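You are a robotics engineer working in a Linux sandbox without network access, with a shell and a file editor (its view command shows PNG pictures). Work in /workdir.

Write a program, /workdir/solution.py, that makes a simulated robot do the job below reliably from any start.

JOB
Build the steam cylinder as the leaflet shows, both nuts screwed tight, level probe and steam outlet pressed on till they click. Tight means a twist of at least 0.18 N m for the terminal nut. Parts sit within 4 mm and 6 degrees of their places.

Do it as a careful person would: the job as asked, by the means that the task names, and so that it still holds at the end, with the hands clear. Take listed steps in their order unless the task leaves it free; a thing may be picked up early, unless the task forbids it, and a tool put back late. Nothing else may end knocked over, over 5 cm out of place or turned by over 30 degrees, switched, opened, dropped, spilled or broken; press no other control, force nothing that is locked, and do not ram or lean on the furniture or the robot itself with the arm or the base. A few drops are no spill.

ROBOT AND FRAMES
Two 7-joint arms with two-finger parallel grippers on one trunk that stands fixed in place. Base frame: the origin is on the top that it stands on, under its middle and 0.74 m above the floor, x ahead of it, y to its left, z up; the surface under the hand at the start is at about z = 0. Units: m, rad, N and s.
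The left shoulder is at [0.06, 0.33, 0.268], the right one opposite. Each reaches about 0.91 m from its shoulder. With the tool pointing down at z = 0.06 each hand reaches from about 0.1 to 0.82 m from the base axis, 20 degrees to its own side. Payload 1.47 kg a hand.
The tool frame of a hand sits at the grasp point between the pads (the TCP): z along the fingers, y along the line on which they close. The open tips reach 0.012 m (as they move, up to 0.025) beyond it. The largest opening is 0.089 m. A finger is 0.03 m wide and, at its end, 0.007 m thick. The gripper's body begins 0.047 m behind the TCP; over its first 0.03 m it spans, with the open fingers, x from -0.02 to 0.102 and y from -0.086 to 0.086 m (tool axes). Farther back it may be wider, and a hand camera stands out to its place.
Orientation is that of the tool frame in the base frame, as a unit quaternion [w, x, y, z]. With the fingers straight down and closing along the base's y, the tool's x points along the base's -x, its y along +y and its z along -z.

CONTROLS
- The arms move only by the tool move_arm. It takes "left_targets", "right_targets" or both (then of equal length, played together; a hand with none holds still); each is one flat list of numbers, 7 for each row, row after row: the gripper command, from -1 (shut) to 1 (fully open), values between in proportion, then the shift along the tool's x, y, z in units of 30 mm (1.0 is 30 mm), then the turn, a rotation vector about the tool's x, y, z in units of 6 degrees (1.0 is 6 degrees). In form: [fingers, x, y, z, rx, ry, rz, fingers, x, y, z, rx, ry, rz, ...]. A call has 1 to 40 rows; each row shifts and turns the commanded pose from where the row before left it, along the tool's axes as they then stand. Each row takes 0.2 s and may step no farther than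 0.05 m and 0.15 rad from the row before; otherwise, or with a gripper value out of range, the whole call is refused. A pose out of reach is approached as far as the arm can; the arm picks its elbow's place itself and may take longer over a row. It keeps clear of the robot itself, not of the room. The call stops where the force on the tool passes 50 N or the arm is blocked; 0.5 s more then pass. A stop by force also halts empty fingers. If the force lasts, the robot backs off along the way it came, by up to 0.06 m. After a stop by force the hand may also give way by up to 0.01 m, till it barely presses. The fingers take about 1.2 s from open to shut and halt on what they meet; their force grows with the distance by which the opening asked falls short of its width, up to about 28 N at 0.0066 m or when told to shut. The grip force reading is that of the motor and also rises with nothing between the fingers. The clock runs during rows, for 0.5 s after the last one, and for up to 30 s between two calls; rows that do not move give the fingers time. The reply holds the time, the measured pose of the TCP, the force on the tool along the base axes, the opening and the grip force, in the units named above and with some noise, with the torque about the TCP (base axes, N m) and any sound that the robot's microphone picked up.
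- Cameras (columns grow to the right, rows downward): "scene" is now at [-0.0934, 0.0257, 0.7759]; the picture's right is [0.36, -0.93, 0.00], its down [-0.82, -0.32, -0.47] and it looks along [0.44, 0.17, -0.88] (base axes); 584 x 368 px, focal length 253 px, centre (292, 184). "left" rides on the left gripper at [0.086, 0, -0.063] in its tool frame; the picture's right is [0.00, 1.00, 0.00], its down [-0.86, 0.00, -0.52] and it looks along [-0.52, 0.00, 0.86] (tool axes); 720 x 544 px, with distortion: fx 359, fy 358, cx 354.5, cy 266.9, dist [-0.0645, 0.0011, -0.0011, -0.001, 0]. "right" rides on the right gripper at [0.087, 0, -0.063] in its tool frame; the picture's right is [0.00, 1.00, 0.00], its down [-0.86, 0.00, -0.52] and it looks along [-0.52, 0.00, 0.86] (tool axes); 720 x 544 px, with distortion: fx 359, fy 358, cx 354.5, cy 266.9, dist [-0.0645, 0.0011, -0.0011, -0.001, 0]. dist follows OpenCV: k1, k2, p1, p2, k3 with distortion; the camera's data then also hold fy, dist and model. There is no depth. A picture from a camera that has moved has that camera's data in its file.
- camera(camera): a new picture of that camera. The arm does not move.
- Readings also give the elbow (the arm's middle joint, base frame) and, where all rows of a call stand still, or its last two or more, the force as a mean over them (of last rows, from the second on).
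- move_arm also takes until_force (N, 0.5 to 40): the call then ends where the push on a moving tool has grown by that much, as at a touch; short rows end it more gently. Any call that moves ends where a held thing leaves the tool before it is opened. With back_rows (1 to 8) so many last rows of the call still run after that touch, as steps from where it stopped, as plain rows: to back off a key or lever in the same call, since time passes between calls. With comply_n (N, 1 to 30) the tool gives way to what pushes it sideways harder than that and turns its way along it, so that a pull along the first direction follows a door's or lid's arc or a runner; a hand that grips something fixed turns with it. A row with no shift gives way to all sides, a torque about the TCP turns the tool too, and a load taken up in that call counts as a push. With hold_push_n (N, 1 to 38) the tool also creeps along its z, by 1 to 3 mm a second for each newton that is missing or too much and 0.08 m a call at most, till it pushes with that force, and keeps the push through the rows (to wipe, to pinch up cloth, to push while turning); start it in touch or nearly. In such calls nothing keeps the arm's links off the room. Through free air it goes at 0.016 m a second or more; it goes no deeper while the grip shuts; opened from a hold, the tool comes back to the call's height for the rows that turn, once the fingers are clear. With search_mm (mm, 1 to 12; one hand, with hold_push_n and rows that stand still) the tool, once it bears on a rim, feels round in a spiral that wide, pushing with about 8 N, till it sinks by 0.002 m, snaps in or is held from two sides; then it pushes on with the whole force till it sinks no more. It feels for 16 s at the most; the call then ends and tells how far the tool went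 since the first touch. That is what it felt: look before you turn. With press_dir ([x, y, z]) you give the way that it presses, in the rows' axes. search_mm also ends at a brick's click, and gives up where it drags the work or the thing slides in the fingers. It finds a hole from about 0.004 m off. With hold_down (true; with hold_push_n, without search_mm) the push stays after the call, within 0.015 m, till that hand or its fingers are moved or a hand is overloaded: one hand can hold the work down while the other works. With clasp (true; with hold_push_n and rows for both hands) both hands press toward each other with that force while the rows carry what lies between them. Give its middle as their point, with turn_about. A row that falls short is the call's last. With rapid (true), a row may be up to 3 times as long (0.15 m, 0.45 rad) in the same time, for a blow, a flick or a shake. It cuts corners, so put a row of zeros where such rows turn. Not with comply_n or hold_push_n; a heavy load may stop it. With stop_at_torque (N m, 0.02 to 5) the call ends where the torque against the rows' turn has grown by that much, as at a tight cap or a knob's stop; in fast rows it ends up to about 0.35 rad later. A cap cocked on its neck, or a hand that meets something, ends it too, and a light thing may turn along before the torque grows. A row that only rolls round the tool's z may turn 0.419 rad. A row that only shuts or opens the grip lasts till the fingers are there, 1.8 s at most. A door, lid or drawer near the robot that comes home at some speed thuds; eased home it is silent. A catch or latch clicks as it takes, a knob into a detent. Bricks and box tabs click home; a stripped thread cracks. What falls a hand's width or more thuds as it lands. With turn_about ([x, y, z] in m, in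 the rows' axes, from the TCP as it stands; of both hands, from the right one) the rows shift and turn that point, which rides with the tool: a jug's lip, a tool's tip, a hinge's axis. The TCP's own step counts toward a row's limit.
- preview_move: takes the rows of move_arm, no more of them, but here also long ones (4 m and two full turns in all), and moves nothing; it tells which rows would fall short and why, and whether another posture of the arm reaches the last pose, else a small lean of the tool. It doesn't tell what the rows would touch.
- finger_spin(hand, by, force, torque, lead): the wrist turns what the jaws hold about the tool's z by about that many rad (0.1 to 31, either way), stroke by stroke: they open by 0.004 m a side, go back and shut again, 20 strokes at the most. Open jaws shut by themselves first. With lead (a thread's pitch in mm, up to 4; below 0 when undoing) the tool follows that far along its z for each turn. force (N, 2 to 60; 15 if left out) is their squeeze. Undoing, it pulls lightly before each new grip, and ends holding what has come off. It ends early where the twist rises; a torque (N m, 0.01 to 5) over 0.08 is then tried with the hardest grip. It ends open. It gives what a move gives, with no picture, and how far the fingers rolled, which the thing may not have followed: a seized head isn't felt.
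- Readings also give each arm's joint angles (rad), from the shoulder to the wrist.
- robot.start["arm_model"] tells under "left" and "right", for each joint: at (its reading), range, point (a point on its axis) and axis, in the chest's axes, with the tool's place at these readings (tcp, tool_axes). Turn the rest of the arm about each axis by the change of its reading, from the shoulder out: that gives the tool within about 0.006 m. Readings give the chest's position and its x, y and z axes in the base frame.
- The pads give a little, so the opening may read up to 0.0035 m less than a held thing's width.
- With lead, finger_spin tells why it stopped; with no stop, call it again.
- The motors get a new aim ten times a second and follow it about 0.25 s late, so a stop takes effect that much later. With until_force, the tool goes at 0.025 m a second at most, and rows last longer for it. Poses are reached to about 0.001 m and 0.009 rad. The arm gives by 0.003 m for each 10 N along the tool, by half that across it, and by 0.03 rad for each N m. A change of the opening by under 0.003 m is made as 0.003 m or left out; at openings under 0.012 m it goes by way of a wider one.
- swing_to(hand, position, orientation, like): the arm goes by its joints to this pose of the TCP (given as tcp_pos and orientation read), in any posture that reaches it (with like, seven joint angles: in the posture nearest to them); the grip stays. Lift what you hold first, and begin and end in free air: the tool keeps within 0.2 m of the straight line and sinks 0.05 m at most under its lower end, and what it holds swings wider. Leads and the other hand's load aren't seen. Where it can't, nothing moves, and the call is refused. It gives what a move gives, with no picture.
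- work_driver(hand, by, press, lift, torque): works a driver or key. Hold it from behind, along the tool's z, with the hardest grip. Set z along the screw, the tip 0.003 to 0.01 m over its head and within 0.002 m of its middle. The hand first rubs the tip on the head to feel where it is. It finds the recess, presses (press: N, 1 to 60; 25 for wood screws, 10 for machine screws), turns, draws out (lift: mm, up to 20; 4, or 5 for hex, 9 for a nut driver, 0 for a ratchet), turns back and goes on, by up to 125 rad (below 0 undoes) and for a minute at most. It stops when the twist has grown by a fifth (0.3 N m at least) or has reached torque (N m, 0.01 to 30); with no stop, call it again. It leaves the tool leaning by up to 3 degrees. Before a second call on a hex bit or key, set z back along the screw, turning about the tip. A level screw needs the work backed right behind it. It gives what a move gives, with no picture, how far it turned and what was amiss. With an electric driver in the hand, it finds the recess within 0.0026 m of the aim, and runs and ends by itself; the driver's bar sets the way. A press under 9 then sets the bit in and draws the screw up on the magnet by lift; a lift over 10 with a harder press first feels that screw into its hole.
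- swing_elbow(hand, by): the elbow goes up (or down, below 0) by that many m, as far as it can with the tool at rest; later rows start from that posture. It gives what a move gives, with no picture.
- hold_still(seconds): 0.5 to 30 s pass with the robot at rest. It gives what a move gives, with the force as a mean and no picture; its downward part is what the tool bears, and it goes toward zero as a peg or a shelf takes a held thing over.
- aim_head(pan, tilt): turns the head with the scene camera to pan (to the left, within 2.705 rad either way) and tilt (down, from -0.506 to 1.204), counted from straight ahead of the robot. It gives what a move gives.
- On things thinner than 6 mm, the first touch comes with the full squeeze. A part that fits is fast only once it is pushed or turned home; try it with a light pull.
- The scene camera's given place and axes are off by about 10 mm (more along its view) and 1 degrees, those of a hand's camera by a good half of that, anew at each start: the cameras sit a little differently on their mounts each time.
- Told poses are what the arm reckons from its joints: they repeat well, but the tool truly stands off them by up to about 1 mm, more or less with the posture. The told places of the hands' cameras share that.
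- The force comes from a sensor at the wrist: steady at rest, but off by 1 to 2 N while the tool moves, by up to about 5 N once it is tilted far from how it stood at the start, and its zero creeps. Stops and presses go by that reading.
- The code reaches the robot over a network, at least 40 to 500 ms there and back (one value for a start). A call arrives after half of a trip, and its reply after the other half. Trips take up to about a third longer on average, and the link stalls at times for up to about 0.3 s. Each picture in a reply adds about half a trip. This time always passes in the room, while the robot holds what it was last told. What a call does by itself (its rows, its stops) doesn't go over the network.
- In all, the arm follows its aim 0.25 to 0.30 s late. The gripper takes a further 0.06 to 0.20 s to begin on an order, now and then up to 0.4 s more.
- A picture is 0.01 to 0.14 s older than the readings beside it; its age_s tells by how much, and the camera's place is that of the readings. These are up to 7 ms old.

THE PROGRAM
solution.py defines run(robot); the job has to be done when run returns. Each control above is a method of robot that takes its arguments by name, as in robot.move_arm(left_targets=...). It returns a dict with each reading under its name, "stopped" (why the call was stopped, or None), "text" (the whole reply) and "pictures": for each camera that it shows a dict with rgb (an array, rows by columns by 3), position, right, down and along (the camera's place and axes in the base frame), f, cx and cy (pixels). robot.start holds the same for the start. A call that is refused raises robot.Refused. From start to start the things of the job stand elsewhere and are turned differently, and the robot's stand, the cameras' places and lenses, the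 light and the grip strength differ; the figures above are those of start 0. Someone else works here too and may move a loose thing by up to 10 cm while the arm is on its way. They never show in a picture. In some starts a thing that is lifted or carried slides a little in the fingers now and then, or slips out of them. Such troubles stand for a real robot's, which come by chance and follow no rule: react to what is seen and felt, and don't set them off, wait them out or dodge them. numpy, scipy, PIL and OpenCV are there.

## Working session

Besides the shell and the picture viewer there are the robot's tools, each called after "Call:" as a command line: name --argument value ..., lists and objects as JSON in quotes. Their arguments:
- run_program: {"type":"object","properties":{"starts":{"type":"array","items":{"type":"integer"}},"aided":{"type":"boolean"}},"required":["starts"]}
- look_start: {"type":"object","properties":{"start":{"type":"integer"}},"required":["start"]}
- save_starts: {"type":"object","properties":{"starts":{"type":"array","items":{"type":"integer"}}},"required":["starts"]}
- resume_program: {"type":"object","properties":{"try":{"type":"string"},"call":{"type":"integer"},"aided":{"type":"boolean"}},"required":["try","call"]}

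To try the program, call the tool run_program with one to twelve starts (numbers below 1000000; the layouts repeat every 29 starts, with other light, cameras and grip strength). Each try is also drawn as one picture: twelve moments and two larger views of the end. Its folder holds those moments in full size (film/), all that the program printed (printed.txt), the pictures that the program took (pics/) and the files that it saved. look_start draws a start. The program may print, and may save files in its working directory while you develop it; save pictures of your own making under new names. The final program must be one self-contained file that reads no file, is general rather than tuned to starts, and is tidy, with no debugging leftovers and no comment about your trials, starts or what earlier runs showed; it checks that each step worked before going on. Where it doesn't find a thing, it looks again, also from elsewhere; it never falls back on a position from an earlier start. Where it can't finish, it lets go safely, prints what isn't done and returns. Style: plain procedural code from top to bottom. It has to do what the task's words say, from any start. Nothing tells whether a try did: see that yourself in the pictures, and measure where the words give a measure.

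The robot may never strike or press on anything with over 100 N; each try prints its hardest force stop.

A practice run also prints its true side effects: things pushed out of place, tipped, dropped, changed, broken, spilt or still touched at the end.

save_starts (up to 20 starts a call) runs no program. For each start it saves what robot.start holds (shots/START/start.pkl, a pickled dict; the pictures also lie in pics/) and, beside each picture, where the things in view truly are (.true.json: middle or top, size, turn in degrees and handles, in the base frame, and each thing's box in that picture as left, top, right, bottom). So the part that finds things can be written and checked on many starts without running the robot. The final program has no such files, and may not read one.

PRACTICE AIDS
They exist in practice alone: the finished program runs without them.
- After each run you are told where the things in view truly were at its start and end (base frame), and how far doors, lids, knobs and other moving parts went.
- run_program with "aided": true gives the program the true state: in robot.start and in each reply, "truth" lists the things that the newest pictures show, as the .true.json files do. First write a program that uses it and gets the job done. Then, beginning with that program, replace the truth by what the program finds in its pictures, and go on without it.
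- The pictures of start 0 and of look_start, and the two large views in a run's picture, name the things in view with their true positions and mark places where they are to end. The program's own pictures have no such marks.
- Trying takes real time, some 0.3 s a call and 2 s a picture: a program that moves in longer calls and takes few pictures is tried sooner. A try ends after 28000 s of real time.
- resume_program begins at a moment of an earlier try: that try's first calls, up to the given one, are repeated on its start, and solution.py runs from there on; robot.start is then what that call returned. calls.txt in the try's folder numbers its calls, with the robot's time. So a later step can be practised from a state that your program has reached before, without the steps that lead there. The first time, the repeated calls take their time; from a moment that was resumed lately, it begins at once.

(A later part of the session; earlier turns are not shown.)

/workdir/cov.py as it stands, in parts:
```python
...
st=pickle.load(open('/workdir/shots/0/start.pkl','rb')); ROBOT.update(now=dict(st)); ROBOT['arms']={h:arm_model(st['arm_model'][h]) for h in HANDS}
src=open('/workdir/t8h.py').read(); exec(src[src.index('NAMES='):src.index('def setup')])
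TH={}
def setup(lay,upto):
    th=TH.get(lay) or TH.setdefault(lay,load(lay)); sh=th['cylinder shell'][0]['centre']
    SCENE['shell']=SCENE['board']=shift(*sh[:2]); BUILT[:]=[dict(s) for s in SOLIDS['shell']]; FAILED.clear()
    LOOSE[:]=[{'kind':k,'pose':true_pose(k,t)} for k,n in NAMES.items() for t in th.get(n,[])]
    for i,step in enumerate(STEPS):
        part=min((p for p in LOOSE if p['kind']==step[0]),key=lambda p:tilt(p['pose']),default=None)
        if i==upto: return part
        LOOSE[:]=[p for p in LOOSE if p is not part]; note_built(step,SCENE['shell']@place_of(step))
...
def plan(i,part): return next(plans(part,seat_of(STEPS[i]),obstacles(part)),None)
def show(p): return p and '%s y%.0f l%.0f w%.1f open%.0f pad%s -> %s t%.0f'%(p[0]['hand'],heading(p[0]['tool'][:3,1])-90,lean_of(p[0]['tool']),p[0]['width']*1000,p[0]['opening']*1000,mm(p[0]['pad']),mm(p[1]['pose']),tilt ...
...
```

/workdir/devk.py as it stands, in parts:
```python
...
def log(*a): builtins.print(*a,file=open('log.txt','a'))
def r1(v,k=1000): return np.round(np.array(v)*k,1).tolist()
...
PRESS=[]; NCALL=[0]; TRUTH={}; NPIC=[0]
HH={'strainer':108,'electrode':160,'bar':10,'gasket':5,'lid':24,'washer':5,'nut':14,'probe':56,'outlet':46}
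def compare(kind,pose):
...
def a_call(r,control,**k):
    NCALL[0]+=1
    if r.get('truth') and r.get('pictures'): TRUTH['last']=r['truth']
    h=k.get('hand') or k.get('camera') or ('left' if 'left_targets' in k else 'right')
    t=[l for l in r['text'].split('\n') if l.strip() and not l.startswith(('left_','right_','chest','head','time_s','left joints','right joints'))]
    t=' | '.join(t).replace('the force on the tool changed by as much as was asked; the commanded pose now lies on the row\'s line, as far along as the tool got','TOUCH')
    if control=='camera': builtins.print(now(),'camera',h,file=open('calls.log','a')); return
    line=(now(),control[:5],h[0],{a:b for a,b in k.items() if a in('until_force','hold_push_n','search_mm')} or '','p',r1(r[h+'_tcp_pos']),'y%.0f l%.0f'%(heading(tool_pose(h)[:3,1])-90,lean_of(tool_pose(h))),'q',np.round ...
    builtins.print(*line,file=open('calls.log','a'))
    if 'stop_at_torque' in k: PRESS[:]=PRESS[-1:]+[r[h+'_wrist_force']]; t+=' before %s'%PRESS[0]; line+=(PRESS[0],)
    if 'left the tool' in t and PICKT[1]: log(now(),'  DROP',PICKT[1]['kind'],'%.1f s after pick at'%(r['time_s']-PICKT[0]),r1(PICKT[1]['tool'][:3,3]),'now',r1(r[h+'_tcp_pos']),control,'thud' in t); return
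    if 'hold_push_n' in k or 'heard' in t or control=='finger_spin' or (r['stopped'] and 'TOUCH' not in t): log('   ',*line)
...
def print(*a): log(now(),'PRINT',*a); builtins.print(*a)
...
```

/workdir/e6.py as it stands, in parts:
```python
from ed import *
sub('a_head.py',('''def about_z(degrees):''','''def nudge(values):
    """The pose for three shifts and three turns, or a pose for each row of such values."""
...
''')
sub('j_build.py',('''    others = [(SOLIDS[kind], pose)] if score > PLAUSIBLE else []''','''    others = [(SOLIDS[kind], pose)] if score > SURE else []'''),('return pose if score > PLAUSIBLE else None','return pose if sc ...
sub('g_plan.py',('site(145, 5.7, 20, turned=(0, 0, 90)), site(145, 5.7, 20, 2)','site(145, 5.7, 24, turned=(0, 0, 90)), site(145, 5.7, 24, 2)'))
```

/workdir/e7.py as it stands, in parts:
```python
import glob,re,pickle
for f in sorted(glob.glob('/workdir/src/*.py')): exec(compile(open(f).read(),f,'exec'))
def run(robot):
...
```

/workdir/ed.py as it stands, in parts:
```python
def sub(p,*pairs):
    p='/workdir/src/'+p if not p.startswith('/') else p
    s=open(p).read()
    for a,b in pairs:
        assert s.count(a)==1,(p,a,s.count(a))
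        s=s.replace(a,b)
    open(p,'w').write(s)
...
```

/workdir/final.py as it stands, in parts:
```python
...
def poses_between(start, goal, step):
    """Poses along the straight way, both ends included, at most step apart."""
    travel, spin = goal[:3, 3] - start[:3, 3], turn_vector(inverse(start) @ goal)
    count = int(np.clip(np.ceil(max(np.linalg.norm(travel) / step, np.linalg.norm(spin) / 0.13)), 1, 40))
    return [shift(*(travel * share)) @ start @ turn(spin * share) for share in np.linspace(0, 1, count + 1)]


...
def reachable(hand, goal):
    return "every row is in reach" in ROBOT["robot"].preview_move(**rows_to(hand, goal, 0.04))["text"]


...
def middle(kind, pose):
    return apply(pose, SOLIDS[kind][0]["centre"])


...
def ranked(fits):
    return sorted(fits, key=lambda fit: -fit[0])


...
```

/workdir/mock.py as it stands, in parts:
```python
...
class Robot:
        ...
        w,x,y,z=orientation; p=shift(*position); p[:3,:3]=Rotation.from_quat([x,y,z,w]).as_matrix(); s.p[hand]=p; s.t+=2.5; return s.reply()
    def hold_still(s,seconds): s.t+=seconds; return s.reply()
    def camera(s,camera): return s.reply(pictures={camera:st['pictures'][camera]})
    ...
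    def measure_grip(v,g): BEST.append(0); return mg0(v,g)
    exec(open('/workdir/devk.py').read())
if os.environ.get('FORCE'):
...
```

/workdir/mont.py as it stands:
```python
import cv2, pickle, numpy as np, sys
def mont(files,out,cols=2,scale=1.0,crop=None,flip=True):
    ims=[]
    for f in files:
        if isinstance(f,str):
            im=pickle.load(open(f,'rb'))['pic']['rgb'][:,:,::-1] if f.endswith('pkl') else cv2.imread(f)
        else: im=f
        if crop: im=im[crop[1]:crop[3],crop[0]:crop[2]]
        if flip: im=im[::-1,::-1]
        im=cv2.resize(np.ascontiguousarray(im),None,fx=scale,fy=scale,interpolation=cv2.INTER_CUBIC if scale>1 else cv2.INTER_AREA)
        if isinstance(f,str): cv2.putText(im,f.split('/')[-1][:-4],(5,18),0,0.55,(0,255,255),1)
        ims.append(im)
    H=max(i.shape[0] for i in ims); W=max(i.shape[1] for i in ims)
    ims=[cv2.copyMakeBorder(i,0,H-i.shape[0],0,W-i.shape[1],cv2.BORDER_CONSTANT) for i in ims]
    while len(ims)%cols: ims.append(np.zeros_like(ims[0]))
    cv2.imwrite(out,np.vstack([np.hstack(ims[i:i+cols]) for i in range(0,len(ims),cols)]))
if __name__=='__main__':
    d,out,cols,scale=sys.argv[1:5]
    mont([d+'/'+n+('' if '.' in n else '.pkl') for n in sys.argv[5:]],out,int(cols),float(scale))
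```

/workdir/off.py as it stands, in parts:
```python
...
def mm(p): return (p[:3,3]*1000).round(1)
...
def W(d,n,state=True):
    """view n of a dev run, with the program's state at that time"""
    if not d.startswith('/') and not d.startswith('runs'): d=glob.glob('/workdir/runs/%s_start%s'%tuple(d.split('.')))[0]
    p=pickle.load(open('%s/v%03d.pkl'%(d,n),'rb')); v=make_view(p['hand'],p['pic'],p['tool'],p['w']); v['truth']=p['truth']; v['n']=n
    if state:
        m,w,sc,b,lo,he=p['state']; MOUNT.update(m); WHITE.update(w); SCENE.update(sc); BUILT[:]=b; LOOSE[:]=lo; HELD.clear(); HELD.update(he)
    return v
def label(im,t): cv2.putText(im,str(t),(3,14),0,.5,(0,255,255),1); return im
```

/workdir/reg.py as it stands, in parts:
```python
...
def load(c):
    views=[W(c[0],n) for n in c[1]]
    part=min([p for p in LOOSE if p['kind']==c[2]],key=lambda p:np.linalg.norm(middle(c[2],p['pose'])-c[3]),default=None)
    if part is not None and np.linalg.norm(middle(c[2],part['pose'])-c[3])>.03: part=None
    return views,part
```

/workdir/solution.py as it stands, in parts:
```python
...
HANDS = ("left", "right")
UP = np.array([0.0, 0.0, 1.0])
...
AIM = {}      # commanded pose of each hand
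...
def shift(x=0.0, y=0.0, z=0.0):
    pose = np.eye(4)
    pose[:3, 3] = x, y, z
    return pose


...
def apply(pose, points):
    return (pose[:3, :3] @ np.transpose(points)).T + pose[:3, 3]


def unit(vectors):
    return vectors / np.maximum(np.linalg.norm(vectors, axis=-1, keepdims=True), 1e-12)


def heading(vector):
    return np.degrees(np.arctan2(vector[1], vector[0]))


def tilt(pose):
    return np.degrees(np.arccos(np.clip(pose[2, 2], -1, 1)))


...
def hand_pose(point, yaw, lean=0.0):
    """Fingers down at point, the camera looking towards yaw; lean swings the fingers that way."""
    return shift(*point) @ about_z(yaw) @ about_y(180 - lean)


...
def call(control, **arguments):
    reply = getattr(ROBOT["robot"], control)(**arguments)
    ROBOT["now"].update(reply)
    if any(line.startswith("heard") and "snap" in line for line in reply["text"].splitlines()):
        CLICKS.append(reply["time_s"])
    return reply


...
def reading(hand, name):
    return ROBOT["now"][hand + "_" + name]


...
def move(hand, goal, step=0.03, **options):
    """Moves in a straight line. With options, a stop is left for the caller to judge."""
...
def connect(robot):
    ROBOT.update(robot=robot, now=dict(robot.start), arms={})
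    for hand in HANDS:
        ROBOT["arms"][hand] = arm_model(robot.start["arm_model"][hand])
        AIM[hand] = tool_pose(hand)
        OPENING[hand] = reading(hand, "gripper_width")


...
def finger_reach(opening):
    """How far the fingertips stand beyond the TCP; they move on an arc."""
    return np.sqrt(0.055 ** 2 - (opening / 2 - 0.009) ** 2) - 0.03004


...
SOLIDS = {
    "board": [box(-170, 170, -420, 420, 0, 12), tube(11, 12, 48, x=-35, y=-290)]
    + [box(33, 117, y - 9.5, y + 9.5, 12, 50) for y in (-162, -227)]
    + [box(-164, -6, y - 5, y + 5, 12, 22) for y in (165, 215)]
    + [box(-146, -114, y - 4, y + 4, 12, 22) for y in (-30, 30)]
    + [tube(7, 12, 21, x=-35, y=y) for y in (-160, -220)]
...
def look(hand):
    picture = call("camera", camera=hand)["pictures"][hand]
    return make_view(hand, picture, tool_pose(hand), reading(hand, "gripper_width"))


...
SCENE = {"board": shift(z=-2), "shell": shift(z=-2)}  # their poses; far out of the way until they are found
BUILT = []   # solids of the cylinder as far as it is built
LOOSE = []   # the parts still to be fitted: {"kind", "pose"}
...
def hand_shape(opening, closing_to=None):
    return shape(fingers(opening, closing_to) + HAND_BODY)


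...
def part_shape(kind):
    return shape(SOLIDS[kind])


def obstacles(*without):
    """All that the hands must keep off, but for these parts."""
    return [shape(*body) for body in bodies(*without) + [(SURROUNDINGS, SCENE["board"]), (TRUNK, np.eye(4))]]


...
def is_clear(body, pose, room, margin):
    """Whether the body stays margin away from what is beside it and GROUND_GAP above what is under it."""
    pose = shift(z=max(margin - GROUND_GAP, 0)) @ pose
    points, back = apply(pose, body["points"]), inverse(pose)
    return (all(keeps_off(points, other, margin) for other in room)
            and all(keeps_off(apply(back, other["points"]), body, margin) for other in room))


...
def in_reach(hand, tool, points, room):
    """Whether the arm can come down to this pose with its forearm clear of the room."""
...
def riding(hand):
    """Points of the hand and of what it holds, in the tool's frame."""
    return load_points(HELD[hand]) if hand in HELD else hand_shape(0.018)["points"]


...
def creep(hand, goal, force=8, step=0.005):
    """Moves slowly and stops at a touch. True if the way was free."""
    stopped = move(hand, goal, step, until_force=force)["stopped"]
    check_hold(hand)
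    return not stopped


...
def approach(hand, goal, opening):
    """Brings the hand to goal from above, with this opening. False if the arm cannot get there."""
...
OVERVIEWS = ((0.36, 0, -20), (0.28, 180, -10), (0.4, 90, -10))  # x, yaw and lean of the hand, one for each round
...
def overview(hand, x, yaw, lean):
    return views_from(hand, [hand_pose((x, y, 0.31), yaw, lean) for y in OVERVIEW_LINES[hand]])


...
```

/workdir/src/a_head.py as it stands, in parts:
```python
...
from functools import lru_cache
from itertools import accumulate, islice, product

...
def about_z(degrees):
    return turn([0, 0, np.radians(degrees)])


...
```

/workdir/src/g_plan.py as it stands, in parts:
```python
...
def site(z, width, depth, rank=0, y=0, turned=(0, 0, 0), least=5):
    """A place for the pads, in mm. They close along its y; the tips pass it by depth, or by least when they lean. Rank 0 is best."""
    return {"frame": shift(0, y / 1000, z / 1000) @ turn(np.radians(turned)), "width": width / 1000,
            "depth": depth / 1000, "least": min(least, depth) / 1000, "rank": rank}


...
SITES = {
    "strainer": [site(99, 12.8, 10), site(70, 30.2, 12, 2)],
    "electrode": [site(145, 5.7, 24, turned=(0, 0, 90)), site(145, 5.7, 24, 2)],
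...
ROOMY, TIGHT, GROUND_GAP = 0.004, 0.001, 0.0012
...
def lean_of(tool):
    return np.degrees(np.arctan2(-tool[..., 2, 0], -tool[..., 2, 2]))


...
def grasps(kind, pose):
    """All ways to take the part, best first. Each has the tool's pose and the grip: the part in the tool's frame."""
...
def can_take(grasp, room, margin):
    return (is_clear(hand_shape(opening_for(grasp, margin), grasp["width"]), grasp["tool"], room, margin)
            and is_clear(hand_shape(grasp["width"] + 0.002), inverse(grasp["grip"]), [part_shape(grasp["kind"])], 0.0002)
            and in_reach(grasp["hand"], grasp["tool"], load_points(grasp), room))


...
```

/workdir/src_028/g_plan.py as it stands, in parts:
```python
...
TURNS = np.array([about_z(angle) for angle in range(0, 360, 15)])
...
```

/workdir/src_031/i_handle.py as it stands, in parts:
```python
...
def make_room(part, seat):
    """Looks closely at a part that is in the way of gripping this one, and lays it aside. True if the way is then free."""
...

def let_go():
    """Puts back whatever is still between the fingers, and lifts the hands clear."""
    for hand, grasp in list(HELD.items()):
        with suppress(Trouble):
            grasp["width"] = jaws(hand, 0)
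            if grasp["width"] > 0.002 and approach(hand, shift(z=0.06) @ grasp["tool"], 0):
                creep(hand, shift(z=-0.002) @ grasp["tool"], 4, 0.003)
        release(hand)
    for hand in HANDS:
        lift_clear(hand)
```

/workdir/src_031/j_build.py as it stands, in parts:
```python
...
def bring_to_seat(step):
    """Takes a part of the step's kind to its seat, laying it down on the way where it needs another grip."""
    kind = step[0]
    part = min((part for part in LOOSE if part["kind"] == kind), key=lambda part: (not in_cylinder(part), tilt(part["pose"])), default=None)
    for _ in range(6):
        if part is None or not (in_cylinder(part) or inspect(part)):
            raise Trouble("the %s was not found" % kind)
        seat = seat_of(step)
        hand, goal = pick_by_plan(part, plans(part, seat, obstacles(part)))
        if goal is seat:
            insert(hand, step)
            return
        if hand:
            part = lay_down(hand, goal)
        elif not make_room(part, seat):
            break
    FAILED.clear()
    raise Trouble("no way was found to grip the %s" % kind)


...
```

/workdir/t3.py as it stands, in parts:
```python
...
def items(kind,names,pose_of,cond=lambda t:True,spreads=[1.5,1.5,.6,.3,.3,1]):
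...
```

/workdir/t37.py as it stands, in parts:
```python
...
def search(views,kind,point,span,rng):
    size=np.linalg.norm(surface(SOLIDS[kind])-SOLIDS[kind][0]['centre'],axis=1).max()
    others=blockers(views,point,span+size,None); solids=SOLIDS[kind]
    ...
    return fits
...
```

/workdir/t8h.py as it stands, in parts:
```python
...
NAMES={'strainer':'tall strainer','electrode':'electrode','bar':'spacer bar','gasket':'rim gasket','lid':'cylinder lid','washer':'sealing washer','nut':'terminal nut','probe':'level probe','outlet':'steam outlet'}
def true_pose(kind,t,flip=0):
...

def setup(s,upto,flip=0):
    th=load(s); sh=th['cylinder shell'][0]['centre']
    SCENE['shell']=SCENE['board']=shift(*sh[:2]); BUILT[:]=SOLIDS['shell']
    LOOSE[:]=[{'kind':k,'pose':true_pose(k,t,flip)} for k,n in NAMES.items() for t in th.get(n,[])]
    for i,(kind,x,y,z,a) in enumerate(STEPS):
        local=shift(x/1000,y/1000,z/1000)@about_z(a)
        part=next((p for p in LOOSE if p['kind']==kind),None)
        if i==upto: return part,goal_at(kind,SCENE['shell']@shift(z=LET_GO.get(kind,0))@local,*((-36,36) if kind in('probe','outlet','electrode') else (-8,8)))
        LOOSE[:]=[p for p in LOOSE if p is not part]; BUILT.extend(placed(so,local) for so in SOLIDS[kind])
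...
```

View /workdir/o.png

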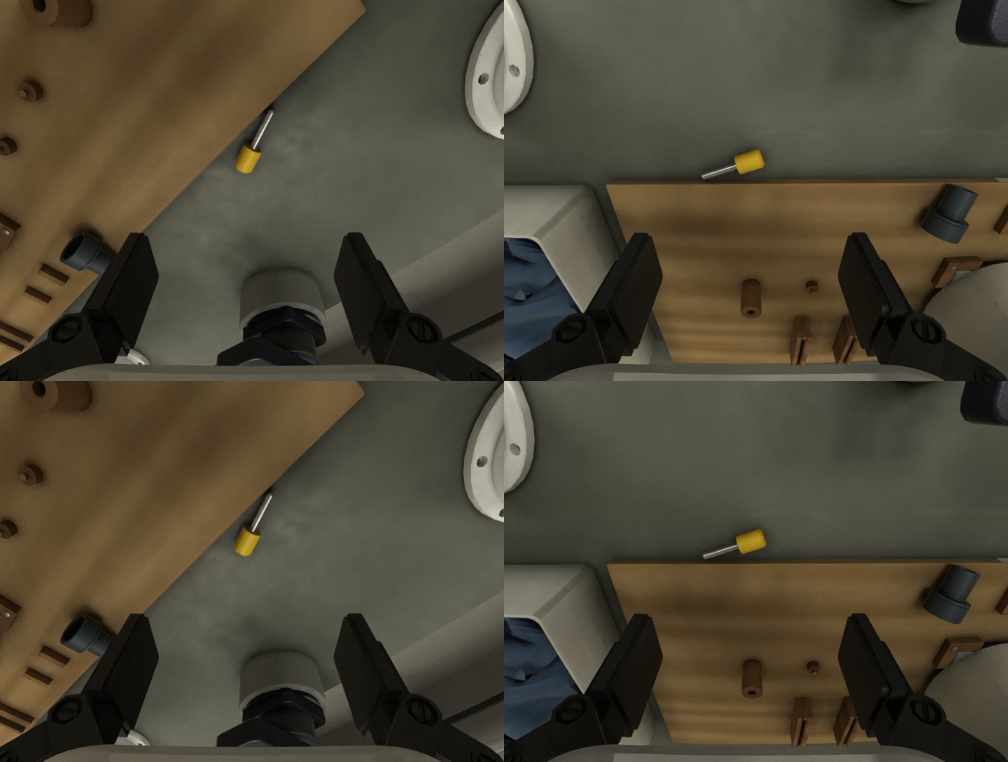

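```bash
cd /workdir && cat > e8.py <<'E'
import glob
SAVE=False
for f in sorted(glob.glob('/workdir/src/*.py'))+['/workdir/devk.py']: exec(compile(open(f).read(),f,'exec'))
src=open('/workdir/t8h.py').read(); exec(src[src.index('NAMES='):src.index('def setup')])
def tr(kind,near=None):
    ts=[t for t in TRUTH['last'] if t['name']==NAMES[kind]]
    return min(ts,key=lambda t:np.linalg.norm(np.array(t['centre'])-near)) if near is not None else ts
def run(robot):
  try:
    connect(robot); BUILT[:]=[dict(s) for s in SOLIDS['shell']]
    allt={}
    for h in HANDS:
        for v in overview(h,*OVERVIEWS[0]):
            for t in TRUTH['last']: allt[t['name'],tuple(np.round(t['centre'],2))]=t
    sh=[t for t in allt.values() if 'shell' in t['name']][0]; SCENE['shell']=SCENE['board']=shift(*sh['centre'][:2])
    LOOSE[:]=[{'kind':k,'pose':true_pose(k,t)} for k,n in NAMES.items() for t in allt.values() if t['name']==n]
    for part in list(LOOSE):
        k=part['kind']
        if k not in ('probe','nut','outlet','strainer') or (k=='strainer' and tilt(part['pose'])<45): continue
        c=apply(part['pose'],[0,0,HH[k]/2000]); top=apply(part['pose'],part_shape(k)['points'])[:,2].max()
        lying=20<tilt(part['pose'])<160
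        d=unit(np.cross(part['pose'][:3,2],UP)) if lying else np.array([0,-1.,0])
        if d[0]*(-1 if c[0]<.186 else 1)<0: d=-d
        ok=False
        for h in ('left','right'):
            for yaw in (0,180):
                tool=hand_pose([c[0],c[1],top+finger_reach(0)],heading(d)+yaw)
                if lying: tool=shift(*(d*-.008))@tool
                if not ok and in_reach(h,tool,riding(h),obstacles(part)) and is_clear(hand_shape(0),tool,obstacles(part),.001) and approach(h,shift(z=.03)@tool,0): ok=True; hand=h
        if not ok: log(k,'unreachable'); continue
        look(hand); t0=tr(k,c)
        creep(hand,shift(z=-.036)@AIM[hand],2,.002); f0=reading(hand,'wrist_force')
        r=move(hand,shift(*(d*.04))@AIM[hand],.004,hold_push_n=3); f1=reading(hand,'wrist_force'); z=AIM[hand][2,3]
        move(hand,shift(z=.05)@AIM[hand],.01); call('hold_still',seconds=2); look(hand); t1=tr(k,c)
        log('RES',k,'d',d.round(2).tolist(),'F',f0,f1,'tipz',r1(z-finger_reach(0)),'top',r1(top),'moved',r1(np.array(t1['centre'])-t0['centre']),(t0['tilt'],t0['yaw']),(t1['tilt'],t1['yaw']),r['stopped'])
        part['pose']=true_pose(k,t1)
  except Exception: log(traceback.format_exc())
E
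cp e8.py solution.py
```

```text
(no output)
```

Call:
run_program --starts '[0,3,7]' --aided true

```text
start 0: the program ran to its end; ended at 108 s after 53 calls; force stops 0; side effects: none; picture: runs/034_start0/film.png
truly, at the start (base frame, m): tall strainer middle [0.457, -0.158, 0.066], turned 125.0 degrees; electrode middle [0.43, 0.018, 0.092], turned -90.0 degrees; electrode middle [0.43, -0.047, 0.092], turned -90.0 degrees; spacer bar middle [0.225, 0.18, 0.027], turned -90.0 degrees; rim gasket middle [0.27, 0.37, 0.025], turned -90.0 degrees; cylinder lid middle [0.44, 0.37, 0.024], turned -90.0 degrees; sealing washer middle [0.32, 0.02, 0.024], turned -90.0 degrees; sealing washer middle [0.32, -0.04, 0.024], turned -90.0 degrees; terminal nut middle [0.197, 0.081, 0.019], turned -178.0 degrees; terminal nut middle [0.278, -0.028, 0.019], turned -131.0 degrees; level probe middle [0.197, -0.082, 0.02], turned 41.0 degrees; steam outlet middle [0.209, -0.143, 0.027], turned 124.0 degrees; cylinder shell middle [0.355, 0.18, 0.081], turned -90.0 degrees; cylinder kit board middle [0.355, 0.18, 0.024], turned -90.0 degrees; blue work t-shirt middle [0.358, -0.358, 0.048], its own corners (two of the hem, then the upper outer ends) [[0.349, -0.265, 0.009], [0.377, -0.369, 0.006], [0.228, -0.278, 0.016], [0.417, -0.289, 0.005]], the middle of its top edge [0.325, -0.467, 0.009], 12% lying open; cylinder leaflet middle [0.642, 0.385, 0.133], turned -90.0 degrees
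truly, at the end (base frame, m): tall strainer middle [0.457, -0.158, 0.066], turned 125.0 degrees; spacer bar middle [0.225, 0.18, 0.027], turned -90.0 degrees; rim gasket middle [0.27, 0.37, 0.025], turned -90.0 degrees; cylinder lid middle [0.44, 0.37, 0.024], turned -90.0 degrees; sealing washer middle [0.32, 0.02, 0.024], turned -90.0 degrees; sealing washer middle [0.32, -0.04, 0.024], turned -90.0 degrees; terminal nut middle [0.197, 0.045, 0.019], turned -178.0 degrees; terminal nut middle [0.278, -0.061, 0.019], turned -131.0 degrees; level probe middle [0.218, -0.063, 0.02], turned -139.0 degrees; steam outlet middle [0.221, -0.16, 0.027], turned 95.0 degrees; blue work t-shirt middle [0.358, -0.358, 0.048], its own corners (two of the hem, then the upper outer ends) [[0.349, -0.265, 0.009], [0.377, -0.369, 0.006], [0.228, -0.278, 0.016], [0.417, -0.289, 0.005]], the middle of its top edge [0.325, -0.467, 0.009], 12% lying open; white laundry tote middle [0.335, -0.366, 0.038], turned -180.0 degrees; cylinder shell middle [0.355, 0.18, 0.081], turned -90.0 degrees; cylinder kit board middle [0.355, 0.18, 0.024], turned -90.0 degrees

start 3: the program ran to its end; ended at 108 s after 56 calls; force stops 0; side effects: none; picture: runs/034_start3/film.png
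truly, at the start (base frame, m): tall strainer middle [0.47, -0.087, 0.066], turned 16.0 degrees; electrode middle [0.43, 0.018, 0.092], turned -90.0 degrees; electrode middle [0.43, -0.047, 0.092], turned -90.0 degrees; spacer bar middle [0.225, 0.18, 0.027], turned -90.0 degrees; rim gasket middle [0.27, 0.37, 0.025], turned -90.0 degrees; cylinder lid middle [0.44, 0.37, 0.024], turned -90.0 degrees; sealing washer middle [0.32, 0.02, 0.024], turned -90.0 degrees; sealing washer middle [0.32, -0.04, 0.024], turned -90.0 degrees; terminal nut middle [0.273, 0.05, 0.019], turned -9.0 degrees; terminal nut middle [0.227, -0.167, 0.019], turned -71.0 degrees; level probe middle [0.171, -0.126, 0.008], turned -161.0 degrees; steam outlet middle [0.206, 0.072, 0.027], turned -106.0 degrees; cylinder shell middle [0.355, 0.18, 0.081], turned -90.0 degrees; blue work t-shirt middle [0.358, -0.358, 0.048], its own corners (two of the hem, then the upper outer ends) [[0.349, -0.265, 0.009], [0.377, -0.368, 0.006], [0.228, -0.277, 0.016], [0.417, -0.289, 0.005]], the middle of its top edge [0.326, -0.467, 0.009], 12% lying open; cylinder kit board middle [0.355, 0.18, 0.024], turned -90.0 degrees; white laundry tote middle [0.335, -0.366, 0.038], turned -180.0 degrees
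truly, at the end (base frame, m): tall strainer middle [0.47, -0.087, 0.066], turned 16.0 degrees; electrode middle [0.43, 0.018, 0.092], turned -90.0 degrees; electrode middle [0.43, -0.047, 0.092], turned -90.0 degrees; spacer bar middle [0.225, 0.18, 0.027], turned -90.0 degrees; rim gasket middle [0.27, 0.37, 0.025], turned -90.0 degrees; cylinder lid middle [0.44, 0.37, 0.024], turned -90.0 degrees; sealing washer middle [0.32, 0.02, 0.024], turned -90.0 degrees; sealing washer middle [0.32, -0.04, 0.024], turned -90.0 degrees; terminal nut middle [0.273, 0.015, 0.019], turned -9.0 degrees; terminal nut middle [0.227, -0.202, 0.019], turned -71.0 degrees; level probe middle [0.153, -0.131, 0.008], turned 21.0 degrees; steam outlet middle [0.212, 0.092, 0.027], turned -135.0 degrees; cylinder shell middle [0.355, 0.18, 0.081], turned -90.0 degrees; cylinder kit board middle [0.355, 0.18, 0.024], turned -90.0 degrees; blue work t-shirt middle [0.358, -0.358, 0.048], its own corners (two of the hem, then the upper outer ends) [[0.349, -0.265, 0.009], [0.377, -0.368, 0.006], [0.228, -0.277, 0.016], [0.417, -0.289, 0.005]], the middle of its top edge [0.326, -0.467, 0.009], 12% lying open; white laundry tote middle [0.335, -0.366, 0.038], turned -180.0 degrees

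start 7: the program ran to its end; ended at 139 s after 61 calls; force stops 0; side effects: none; picture: runs/034_start7/film.png
truly, at the start (base frame, m): tall strainer middle [0.581, 0.075, 0.015], turned -89.0 degrees; electrode middle [0.43, 0.018, 0.092], turned -90.0 degrees; electrode middle [0.43, -0.047, 0.092], turned -90.0 degrees; spacer bar middle [0.225, 0.18, 0.027], turned -90.0 degrees; rim gasket middle [0.27, 0.37, 0.025], turned -90.0 degrees; cylinder lid middle [0.44, 0.37, 0.024], turned -90.0 degrees; sealing washer middle [0.32, 0.02, 0.024], turned -90.0 degrees; sealing washer middle [0.32, -0.04, 0.024], turned -90.0 degrees; terminal nut middle [0.222, -0.161, 0.019], turned -97.0 degrees; terminal nut middle [0.283, -0.173, 0.019], turned -112.0 degrees; level probe middle [0.337, -0.078, 0.02], turned -61.0 degrees; steam outlet middle [0.225, 0.017, 0.027], turned -81.0 degrees; cylinder shell middle [0.355, 0.18, 0.081], turned -90.0 degrees; blue work t-shirt middle [0.358, -0.358, 0.048], its own corners (two of the hem, then the upper outer ends) [[0.349, -0.265, 0.009], [0.377, -0.369, 0.006], [0.228, -0.278, 0.016], [0.417, -0.289, 0.005]], the middle of its top edge [0.325, -0.467, 0.009], 12% lying open; cylinder kit board middle [0.355, 0.18, 0.024], turned -90.0 degrees; cylinder leaflet middle [0.641, 0.367, 0.133], turned -91.0 degrees
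truly, at the end (base frame, m): tall strainer middle [0.582, 0.055, 0.015], turned -89.0 degrees; electrode middle [0.43, 0.018, 0.092], turned -90.0 degrees; electrode middle [0.43, -0.047, 0.092], turned -90.0 degrees; spacer bar middle [0.225, 0.18, 0.027], turned -90.0 degrees; rim gasket middle [0.27, 0.37, 0.025], turned -90.0 degrees; cylinder lid middle [0.44, 0.37, 0.024], turned -90.0 degrees; sealing washer middle [0.32, 0.02, 0.024], turned -90.0 degrees; sealing washer middle [0.32, -0.04, 0.024], turned -90.0 degrees; terminal nut middle [0.256, -0.078, 0.019], turned -98.0 degrees; terminal nut middle [0.283, -0.173, 0.019], turned -112.0 degrees; level probe middle [0.346, -0.087, 0.02], turned -77.0 degrees; steam outlet middle [0.228, -0.003, 0.027], turned -51.0 degrees; cylinder shell middle [0.355, 0.18, 0.081], turned -90.0 degrees; cylinder kit board middle [0.355, 0.18, 0.024], turned -90.0 degrees; blue work t-shirt middle [0.358, -0.358, 0.048], its own corners (two of the hem, then the upper outer ends) [[0.349, -0.265, 0.009], [0.377, -0.369, 0.006], [0.228, -0.278, 0.016], [0.417, -0.289, 0.005]], the middle of its top edge [0.325, -0.467, 0.009], 12% lying open; white laundry tote middle [0.335, -0.366, 0.038], turned -180.0 degrees
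```

```bash
cd /workdir && grep -h "RES \|unreach\|Error\|PREVIEW" runs/034_*/log.txt | cut -c1-250
```

```text
RES nut d [0.0, -1.0, 0.0] F [0.1, 0.2, 0.2] [0.3, 1.5, 4.1] tipz 25.6 top 26.0 moved [0.0, -36.0, 0.0] (0, -178.0) (0, -178.0) None
RES nut d [0.0, -1.0, 0.0] F [0.0, 0.1, 0.2] [0.0, 1.9, 3.7] tipz 25.3 top 26.0 moved [0.0, -33.0, 0.0] (0, -131.0) (0, -131.0) None
RES probe d [0.75, 0.66, -0.0] F [0.1, 0.1, 0.5] [0.3, -1.3, 2.7] tipz 21.5 top 28.0 moved [21.0, 19.0, 0.0] (90, 41.0) (90, -139.0) None
RES outlet d [0.56, -0.83, -0.0] F [-0.1, 0.1, 0.5] [0.4, -0.2, 2.2] tipz 44.0 top 47.6 moved [12.0, -17.0, 0.0] (101, 124.0) (101, 95.0) None
RES nut d [0.0, -1.0, 0.0] F [0.3, 0.1, 0.6] [0.5, 2.1, 3.9] tipz 26.0 top 26.0 moved [0.0, -35.0, 0.0] (0, -9.0) (0, -9.0) None
RES nut d [0.0, -1.0, 0.0] F [0.1, 0.2, 0.5] [0.5, 2.4, 3.6] tipz 26.3 top 26.0 moved [0.0, -35.0, 0.0] (0, -71.0) (0, -71.0) None
RES probe d [-0.95, -0.33, 0.0] F [0.1, 0.9, 0.7] [0.8, -0.9, 2.5] tipz 10.5 top 16.0 moved [-18.0, -5.0, 0.0] (90, -161.0) (90, 21.0) None
RES outlet d [0.28, 0.96, -0.0] F [0.4, 0.0, 0.9] [0.2, 0.7, 0.9] tipz 45.1 top 47.6 moved [6.0, 20.0, 0.0] (101, -106.0) (101, -135.0) None
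RES strainer d [0.02, -1.0, 0.0] F [-0.4, 0.1, 0.7] [0.2, -0.2, 3.5] tipz 29.9 top 29.9 moved [1.0, -20.0, 0.0] (90, -89.0) (90, -89.0) None
RES nut d [0.0, -1.0, 0.0] F [-0.2, -0.2, 0.2] [-0.1, 2.4, 3.9] tipz 12.5 top 26.0 moved [0.0, 0.0, 0.0] (0, -112.0) (0, -112.0) None
nut unreachable
RES probe d [0.48, -0.87, 0.0] F [-0.1, -0.1, 0.6] [-0.4, 0.1, 2.3] tipz 22.9 top 28.0 moved [9.0, -9.0, 0.0] (90, -61.0) (90, -77.0) None
RES outlet d [0.16, -0.99, 0.0] F [-0.4, 0.1, 0.9] [-0.2, -0.4, 1.5] tipz 45.0 top 47.6 moved [3.0, -20.0, 0.0] (101, -81.0) (101, -51.0) None
```

```bash
cd /workdir && cp -r src src_033 && cat ed.py && python3 - <<'E'
from ed import *
sub('a_head.py',("from itertools import accumulate, islice, product","from itertools import accumulate, islice, product, takewhile"))
sub('g_plan.py',('''    "strainer": [site(99, 12.8, 10), site(70, 30.2, 12, 2)],''','''    "strainer": [site(99, 12.8, 10), site(70, 30.2, 12, 2), site(44, 30.2, 12, 3), site(16, 30.2, 12, 4)],'''))
s=open('src/g_plan.py').read()
s=s.rstrip('\n')+'''


def ways_out(kind, pose, room):
    """The level directions in which the part is free to move, those first that lead to the most open place."""
    ways = []
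    for way in (about_z(heading(pose[:3, 2] if 45 < tilt(pose) < 135 else pose[:3, 0])) @ TURNS[::3])[:, :3, 0]:
        ends = [shift(*(way * distance)) @ pose for distance in np.arange(0.01, 0.065, 0.01)]
        free = list(takewhile(lambda end: is_clear(part_shape(kind), shift(z=0.003) @ end, room, 0), ends))
        if len(free) > 1:
            ways.append((sum(can_take(grasp, room, ROOMY) for grasp in grasps(kind, free[-1])[:240:3]), way, len(free) * 0.01))
    return [way[1:] for way in ranked(ways) if way[0]]


def drags(kind, pose, room):
    """Ways to draw the part out by the shut fingertips on its top: the hand, the tool's two poses and the part's new one."""
    crown = np.r_[middle(kind, pose)[:2], apply(pose, part_shape(kind)["points"])[:, 2].max()]
    rolling = unit(np.cross(pose[:3, 2], UP)) * (45 < tilt(pose) < 135 and kind != "bar")
    for (way, distance), lean, side, hand in product(ways_out(kind, pose, room), (0, 15, 30, 45), (-1, 1), HANDS):
        start = hand_pose(crown + 0.005 * way, heading(way) + 90 + 90 * side, side * lean) @ shift(-0.015 * side, 0, -finger_reach(0))
        stroke = way * min(distance, 0.04)
        lag = rolling * (rolling @ stroke) / 2
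        end = shift(*stroke[:2], -np.linalg.norm(lag) * np.tan(np.radians(lean))) @ start
        if all(is_clear(hand_shape(0), shift(z=-0.002) @ tool, room, TIGHT) and in_reach(hand, tool, hand_shape(0)["points"], room)
               for tool in poses_between(start, end, 0.02)):
            yield hand, start, shift(*stroke) @ start, shift(*(stroke - lag)) @ pose
'''
open('src/g_plan.py','w').write(s)
sub('i_handle.py',('''def let_go():''','''def draw_out(part):
    """Draws a part that cannot be gripped where it lies into the open, with a light press on its top. True if it did."""
    kind = part["kind"]
    if kind in ("gasket", "lid", "electrode") or (kind == "strainer" and tilt(part["pose"]) < 45):
        return False
    for hand, start, end, pose in islice(drags(kind, part["pose"], obstacles(part)), 4):
        if approach(hand, shift(z=0.02) @ start, 0) and reachable(hand, start) and reachable(hand, end):
            if not creep(hand, shift(z=-0.008) @ start, 2, 0.002):
                down = (AIM[hand][:3, :3].T @ -UP).tolist()
                move(hand, shift(*(end - start)[:3, 3]) @ AIM[hand], 0.004, hold_push_n=3, press_dir=down)
                part["pose"] = pose
            move(hand, shift(z=0.02) @ AIM[hand], 0.005)
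            return True
    return False


def let_go():'''))
sub('j_build.py',("elif not make_room(part, seat):","elif not (make_room(part, seat) or draw_out(part)):"))
E
cat > t62.py <<'E'
from cov import *
def sdrag(p):
    t=time.time(); d=next(drags(p['kind'],p['pose'],obstacles(p)),None)
    print('  drag',d and (d[0],'y%.0f l%.0f'%(heading(d[1][:3,1])-90,lean_of(d[1])),mm(d[2]-d[1]),mm(d[3]-p['pose'])),'%.0f s'%(time.time()-t))
    if d: p['pose']=d[3]
    return d
def solve(i,p):
    for k in range(4):
        t=time.time(); pl=plan(i,p); print(p['kind'],(middle(**p)*1000).round(),show(pl),'%.0f s'%(time.time()-t))
        if pl or not sdrag(p): break
if __name__=='__main__':
    p=setup(3,10); p['pose']=true_pose('probe',TH[3]['level probe'][0],180); solve(10,p)
    for lay,c in ((1,(.698,.067,.015)),(1,(.722,.0,.015)),(7,(.581,.102,.015))):
      for flip in (0,180):
        p=setup(lay,0); p['pose']=true_pose('strainer',dict(centre=c,tilt=90,yaw=3 if lay==1 else 90),flip); solve(0,p)
E
python3 t62.py
```

```text
def sub(p,*pairs):
    p='/workdir/src/'+p if not p.startswith('/') else p
    s=open(p).read()
    for a,b in pairs:
        assert s.count(a)==1,(p,a,s.count(a))
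        s=s.replace(a,b)
    open(p,'w').write(s)
def redef(p,name,new):
    """replaces a top level function"""
    import re
    p='/workdir/src/'+p; s=open(p).read()
    i=s.index('def %s('%name); m=re.search(r'\n\n\n(?=\S)',s[i:]); j=i+m.start() if m else len(s)
    s=s[:i]+new.strip('\n')+s[j:] if new.strip() else s[:i].rstrip('\n')+s[j:]
    open(p,'w').write(s.rstrip('\n')+'\n')
probe [ 165. -110.    8.] left y-251 l0 w16.0 open21 pad[ 8.   0.  21.7] -> [ 413.1 -211.9   20. ] t90 3 s
strainer [699.  57.  15.] None 24 s
  drag None 0 s
strainer [697.  77.  15.] None 22 s
  drag None 0 s
strainer [723. -10.  15.] None 23 s
  drag None 0 s
strainer [721.  10.  15.] None 21 s
  drag None 1 s
strainer [591. 102.  15.] left y0 l25 w30.2 open35 pad[11.   0.  19.3] -> [ 413.9 -211.1   27.1] t90 13 s
strainer [571. 102.  15.] left y-180 l-15 w30.2 open44 pad[-11.   0.  19.] -> [ 413.9 -211.1   27.1] t90 13 s
```

```bash
cd /workdir && cat > t63.py <<'E'
from cov import *
p=setup(1,0); p['pose']=true_pose('strainer',dict(centre=(.698,.067,.015),tilt=90,yaw=3),0); room=obstacles(p)
print([is_clear(part_shape('strainer'),shift(z=.003)@p['pose'],[o],0) for o in room])
p['pose']=shift(y=-.04)@p['pose']
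print(ways_out('strainer',p['pose'],room))
for dx in (0,.02,.04,.06):
    q=dict(p,pose=shift(-dx)@p['pose']); LOOSE[:]=[x for x in LOOSE if x['kind']!='strainer']; print(dx,show(plan(0,q)))
E
python3 t63.py; python3 - <<'E'
import cv2,glob,json
fs=sorted(glob.glob('/workdir/runs/033_start233/pics/*.png'))
for f in fs[-22:]:
    j=json.load(open(f[:-3]+'json')); print(f[-14:],j['position'],end='; ')
E
```

```text
[True, True, True, True, True, True, True, True, True, True, True, True, True, False, True]
[(array([-0.67, -0.74,  0.  ]), 0.06), (array([-1.  , -0.05,  0.  ]), 0.06)]
0 None
0.02 left y-267 l0 w30.2 open44 pad[ 0.   0.  18.1] -> [ 413.9 -261.1   27.1] t90
0.04 right y-267 l15 w30.2 open44 pad[ 0.   0.  14.7] -> [ 413.9 -261.1   27.1] t90
0.06 right y-267 l0 w30.2 open44 pad[ 0.   0.  12.6] -> [ 413.9 -261.1   27.1] t90
/328_right.png [0.2605, 0.1012, 0.1935]; /334_right.png [0.6931, 0.0536, 0.2921]; s/340_left.png [0.4162, 0.0712, 0.3736]; s/343_left.png [0.4158, 0.1935, 0.3726]; s/345_left.png [0.3003, 0.2608, 0.3989]; s/347_left.png [0.3, 0.1215, 0.3987]; /350_right.png [0.3011, -0.2191, 0.3987]; /352_right.png [0.3009, -0.0394, 0.398]; /357_right.png [0.6998, 0.053, 0.2919]; /365_right.png [0.1742, 0.1873, 0.1929]; /369_right.png [0.26, 0.1012, 0.1918]; /376_right.png [0.6933, 0.0531, 0.2914]; s/381_left.png [0.4163, 0.0719, 0.3729]; s/385_left.png [0.4157, 0.1936, 0.3733]; s/387_left.png [0.3005, 0.2606, 0.3986]; s/389_left.png [0.3, 0.1215, 0.399]; /392_right.png [0.3011, -0.2184, 0.399]; /394_right.png [0.3015, -0.0396, 0.3983]; /398_right.png [0.6998, 0.0531, 0.2914]; /407_right.png [0.174, 0.1878, 0.1939]; /411_right.png [0.2603, 0.1017, 0.193]; /417_right.png [0.6929, 0.0534, 0.2912]; 
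```

```bash
cd /workdir && cat > t64.py <<'E'
import glob,re,ast
for f in sorted(glob.glob('runs/0*/log.txt')):
    L=open(f).read().split('\n'); sh=None
    for i,l in enumerate(L):
        m=re.search(r' cal \w+ \S+ (\[.*?\])',l)
        if m: sh=ast.literal_eval(m[1])
        m=re.search(r'DROP (\w+) (\S+) s after pick at (\[.*?\]) now (\[.*?\])',l); inj=re.search(r'INJECT (\w+).*?(\[.*?\])',l)
        if not (m or inj) or not sh: continue
        k=(m or inj)[1]; at=[a-b for a,b in zip(ast.literal_eval(m[4]),sh)] if m else ast.literal_eval(inj[2])
        res='?'
        for l2 in L[i+1:i+40]:
            q=re.search(r'seated v\S+ \S+ dz (\S+)',l2)
            if q: res='seat dz'+q[1]; break
            q=re.search(r'identify v\S+ (\S+) %s (\[.*?\]) t(\S+)'%k,l2)
            if q and float(q[1])>.25: p=ast.literal_eval(q[2]); res='%d,%d,%d t%d'%(p[0]-sh[0],p[1]-sh[1],p[2],float(q[3])); break
            if 'PRINT' in l2 and 'not found' in l2: res='LOST'; break
        print(f.split('/')[1].replace('_start','.'),'N' if m else 'i',k,'%d,%d,%d'%tuple(at),'>',res)
E
python3 t64.py | sort -k3,3 -k2,2 | awk '{if($3!=k){printf "\n%s:",$3;k=$3} printf " %s %s>%s %s;",$2,$4,$6,$7}'
```

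```text
bar: N 90,-302,127>89,-360,17 t0; N 65,-269,68>seat dz-0.4; N 91,-360,178>91,-359,18 t0; N 91,-356,212>85,-357,17 t0; N -129,-57,98>-130,0,27 t0; N 91,-361,65>89,-360,17 t0; N -129,-57,286>-128,1,28 t0; N -130,-53,114>-129,0,27 t0; N 89,-302,72>89,-361,18 t0; N -129,-57,77>-129,-1,27 t0; N 89,-301,119>89,-358,18 t0; N 90,-300,289>91,-361,17 t0; N 91,-302,86>89,-361,17 t0; N 95,-70,291>143,-75,17 t0; i 224,179,254>-130,0,28 t0; i 445,-275,203>91,-356,18 t0; i 314,-14,268>-90,-189,30 t12; i 386,53,265>seat dz-0.3; i 420,-35,265>LOST ; i 337,-2,269>8,-191,17 t0; i 0,0,232>2,4,138 t11; i 25,-104,264>-2,-142,18 t0; i 3,-30,264>41,-7,85 t66; i 1,-5,264>23,3,130 t21; i 0,0,247>seat dz1.0; i 0,0,216>seat dz3.1; i 15,-64,265>232,-76,5 t0; i 88,-47,264>149,-78,18 t0;
electrode: i 428,-40,357>77,-228,92 t3; i 429,-48,337>73,-161,92 t1; i 398,-31,357>75,-163,92 t3; i 425,-15,358>75,-226,92 t1; i 408,76,357>74,-226,92 t1; i 428,66,212>71,-164,92 t2; i 398,70,357>74,-163,92 t3;
gasket: N 44,58,287>0,32,151 t0; N 50,51,198>-4,-10,148 t12; N -18,164,256>-46,172,23 t0; N 73,0,286>LOST ; N -27,148,246>-74,173,23 t6; i 346,197,262>LOST ; i 308,182,262>-86,185,24 t0; i 270,320,185>-49,166,23 t0; i 270,369,83>-74,196,24 t0; i 270,418,133>-79,204,24 t0; i 351,190,262>seat dz4.0; i 23,-55,261>LOST ;
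lid: i 439,368,243>84,189,25 t0; i 377,134,262>LOST ; i 441,320,114>84,191,24 t0; i 439,369,220>88,189,25 t0; i 368,257,262>LOST ; i 406,293,262>? ;
nut: N -69,-338,288>-66,-338,19 t0; N 105,-349,285>72,-368,17 t0; N 81,-358,256>72,-368,17 t0; N 83,-359,248>68,-367,19 t180; N 52,200,131>50,172,19 t0; N 89,-359,74>95,-346,18 t180; N -176,-353,57>-177,-351,12 t60; N 105,-342,252>96,-356,19 t180; N -198,-340,159>-264,-295,6 t180; N -71,-302,288>-131,-103,19 t0; N -146,-92,173>-146,-89,19 t0; N -78,-221,241>-36,-343,19 t0; N -77,-279,291>-116,-166,19 t0; i 321,153,269>-149,-264,19 t0; i 318,91,269>-72,-301,19 t0; i 209,37,128>-79,-199,18 t0; i 403,349,150>44,221,19 t180; i 259,-68,265>-236,-199,7 t180; i 328,-213,224>10,-403,19 t180; i 201,46,92>-29,-113,19 t0; i 325,115,266>17,-83,18 t180; i 318,-164,218>-79,-221,19 t0;
outlet: N -120,-223,290>-47,-172,27 t101; N -80,-354,71>-87,-391,27 t101; N 92,-318,172>175,-306,22 t128; i 208,-30,260>-123,-332,26 t101; i 321,-154,276>-26,-251,28 t101; i 219,-145,286>-98,-281,28 t101; i 284,-103,121>-71,-273,27 t101; i 208,-33,146>-119,-266,27 t101; i 240,-127,81>-129,-282,27 t101;
probe: N 98,-347,283>77,-372,20 t90; N 84,-359,291>75,-372,20 t90; N 20,-335,291>19,-280,19 t90; N 18,-371,300>27,-380,20 t90; i 447,-182,268>128,-325,20 t90; i 452,-275,268>230,-232,8 t90; i 439,-224,268>92,-364,20 t90; i 203,-85,133>-103,-252,20 t90; i 209,-152,258>-156,-406,20 t90;
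strainer: N 157,-124,155>155,-125,65 t0; N 90,-360,375>186,-395,23 t105; N 165,-230,371>251,-220,15 t90; N 277,-109,53>224,-78,15 t90; N 75,-377,152>75,-379,66 t0; i 481,-98,83>126,-278,66 t0; i 401,-44,304>46,-124,65 t0; i 348,-231,132>-7,-362,66 t0; i 471,62,76>119,-117,66 t0; i 464,-10,304>150,-316,27 t90; i 479,154,101>124,-25,65 t0; i 0,0,122>seat dz0.3; i 27,-85,304>-48,-127,28 t90; i 0,0,272>seat dz-0.1;
washer: i 348,170,264>-36,-160,24 t0; i 319,-139,74>-34,-160,23 t0; i 336,-157,110>-17,-238,15 t0; i 321,-89,228>-34,-161,24 t0; i 348,-97,221>-7,-234,15 t0; i 317,-41,148>-34,-160,24 t0; i 319,8,53>-35,-219,23 t0; i 320,68,84>-35,-160,23 t0;
```

```bash
cd /workdir && python3 - <<'E'
from off import *
vs=[W('032.36',n) for n in range(1,13)]
for v in vs: print(v['n'],v['hand'],mm(v['tool']),[ (t['centre'],t['size'],t['yaw'],t['tilt']) for t in v['truth'] if 'leaflet' in t['name']])
mont([label(v['lens']['rgb'][:,:,::-1].copy(),v['n']) for v in vs],'o.png',4,.42,flip=False)
E
```

```text
1 left [360.3 260.  309.9] []
2 left [360.5 121.4 309.9] []
3 left [355.8 177.4 280. ] []
4 left [355.3 177.4 280.3] []
5 left [355.4 177.4 279.9] []
6 left [355.2 177.8 279.8] []
7 right [ 359.6 -220.1  310.1] []
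8 right [359.6 -38.6 310.3] []
9 right [354.9 181.5 280. ] []
10 right [354.1 181.1 279.9] []
11 right [354.5 181.  279.6] []
12 right [354.4 180.8 280.1] []
```

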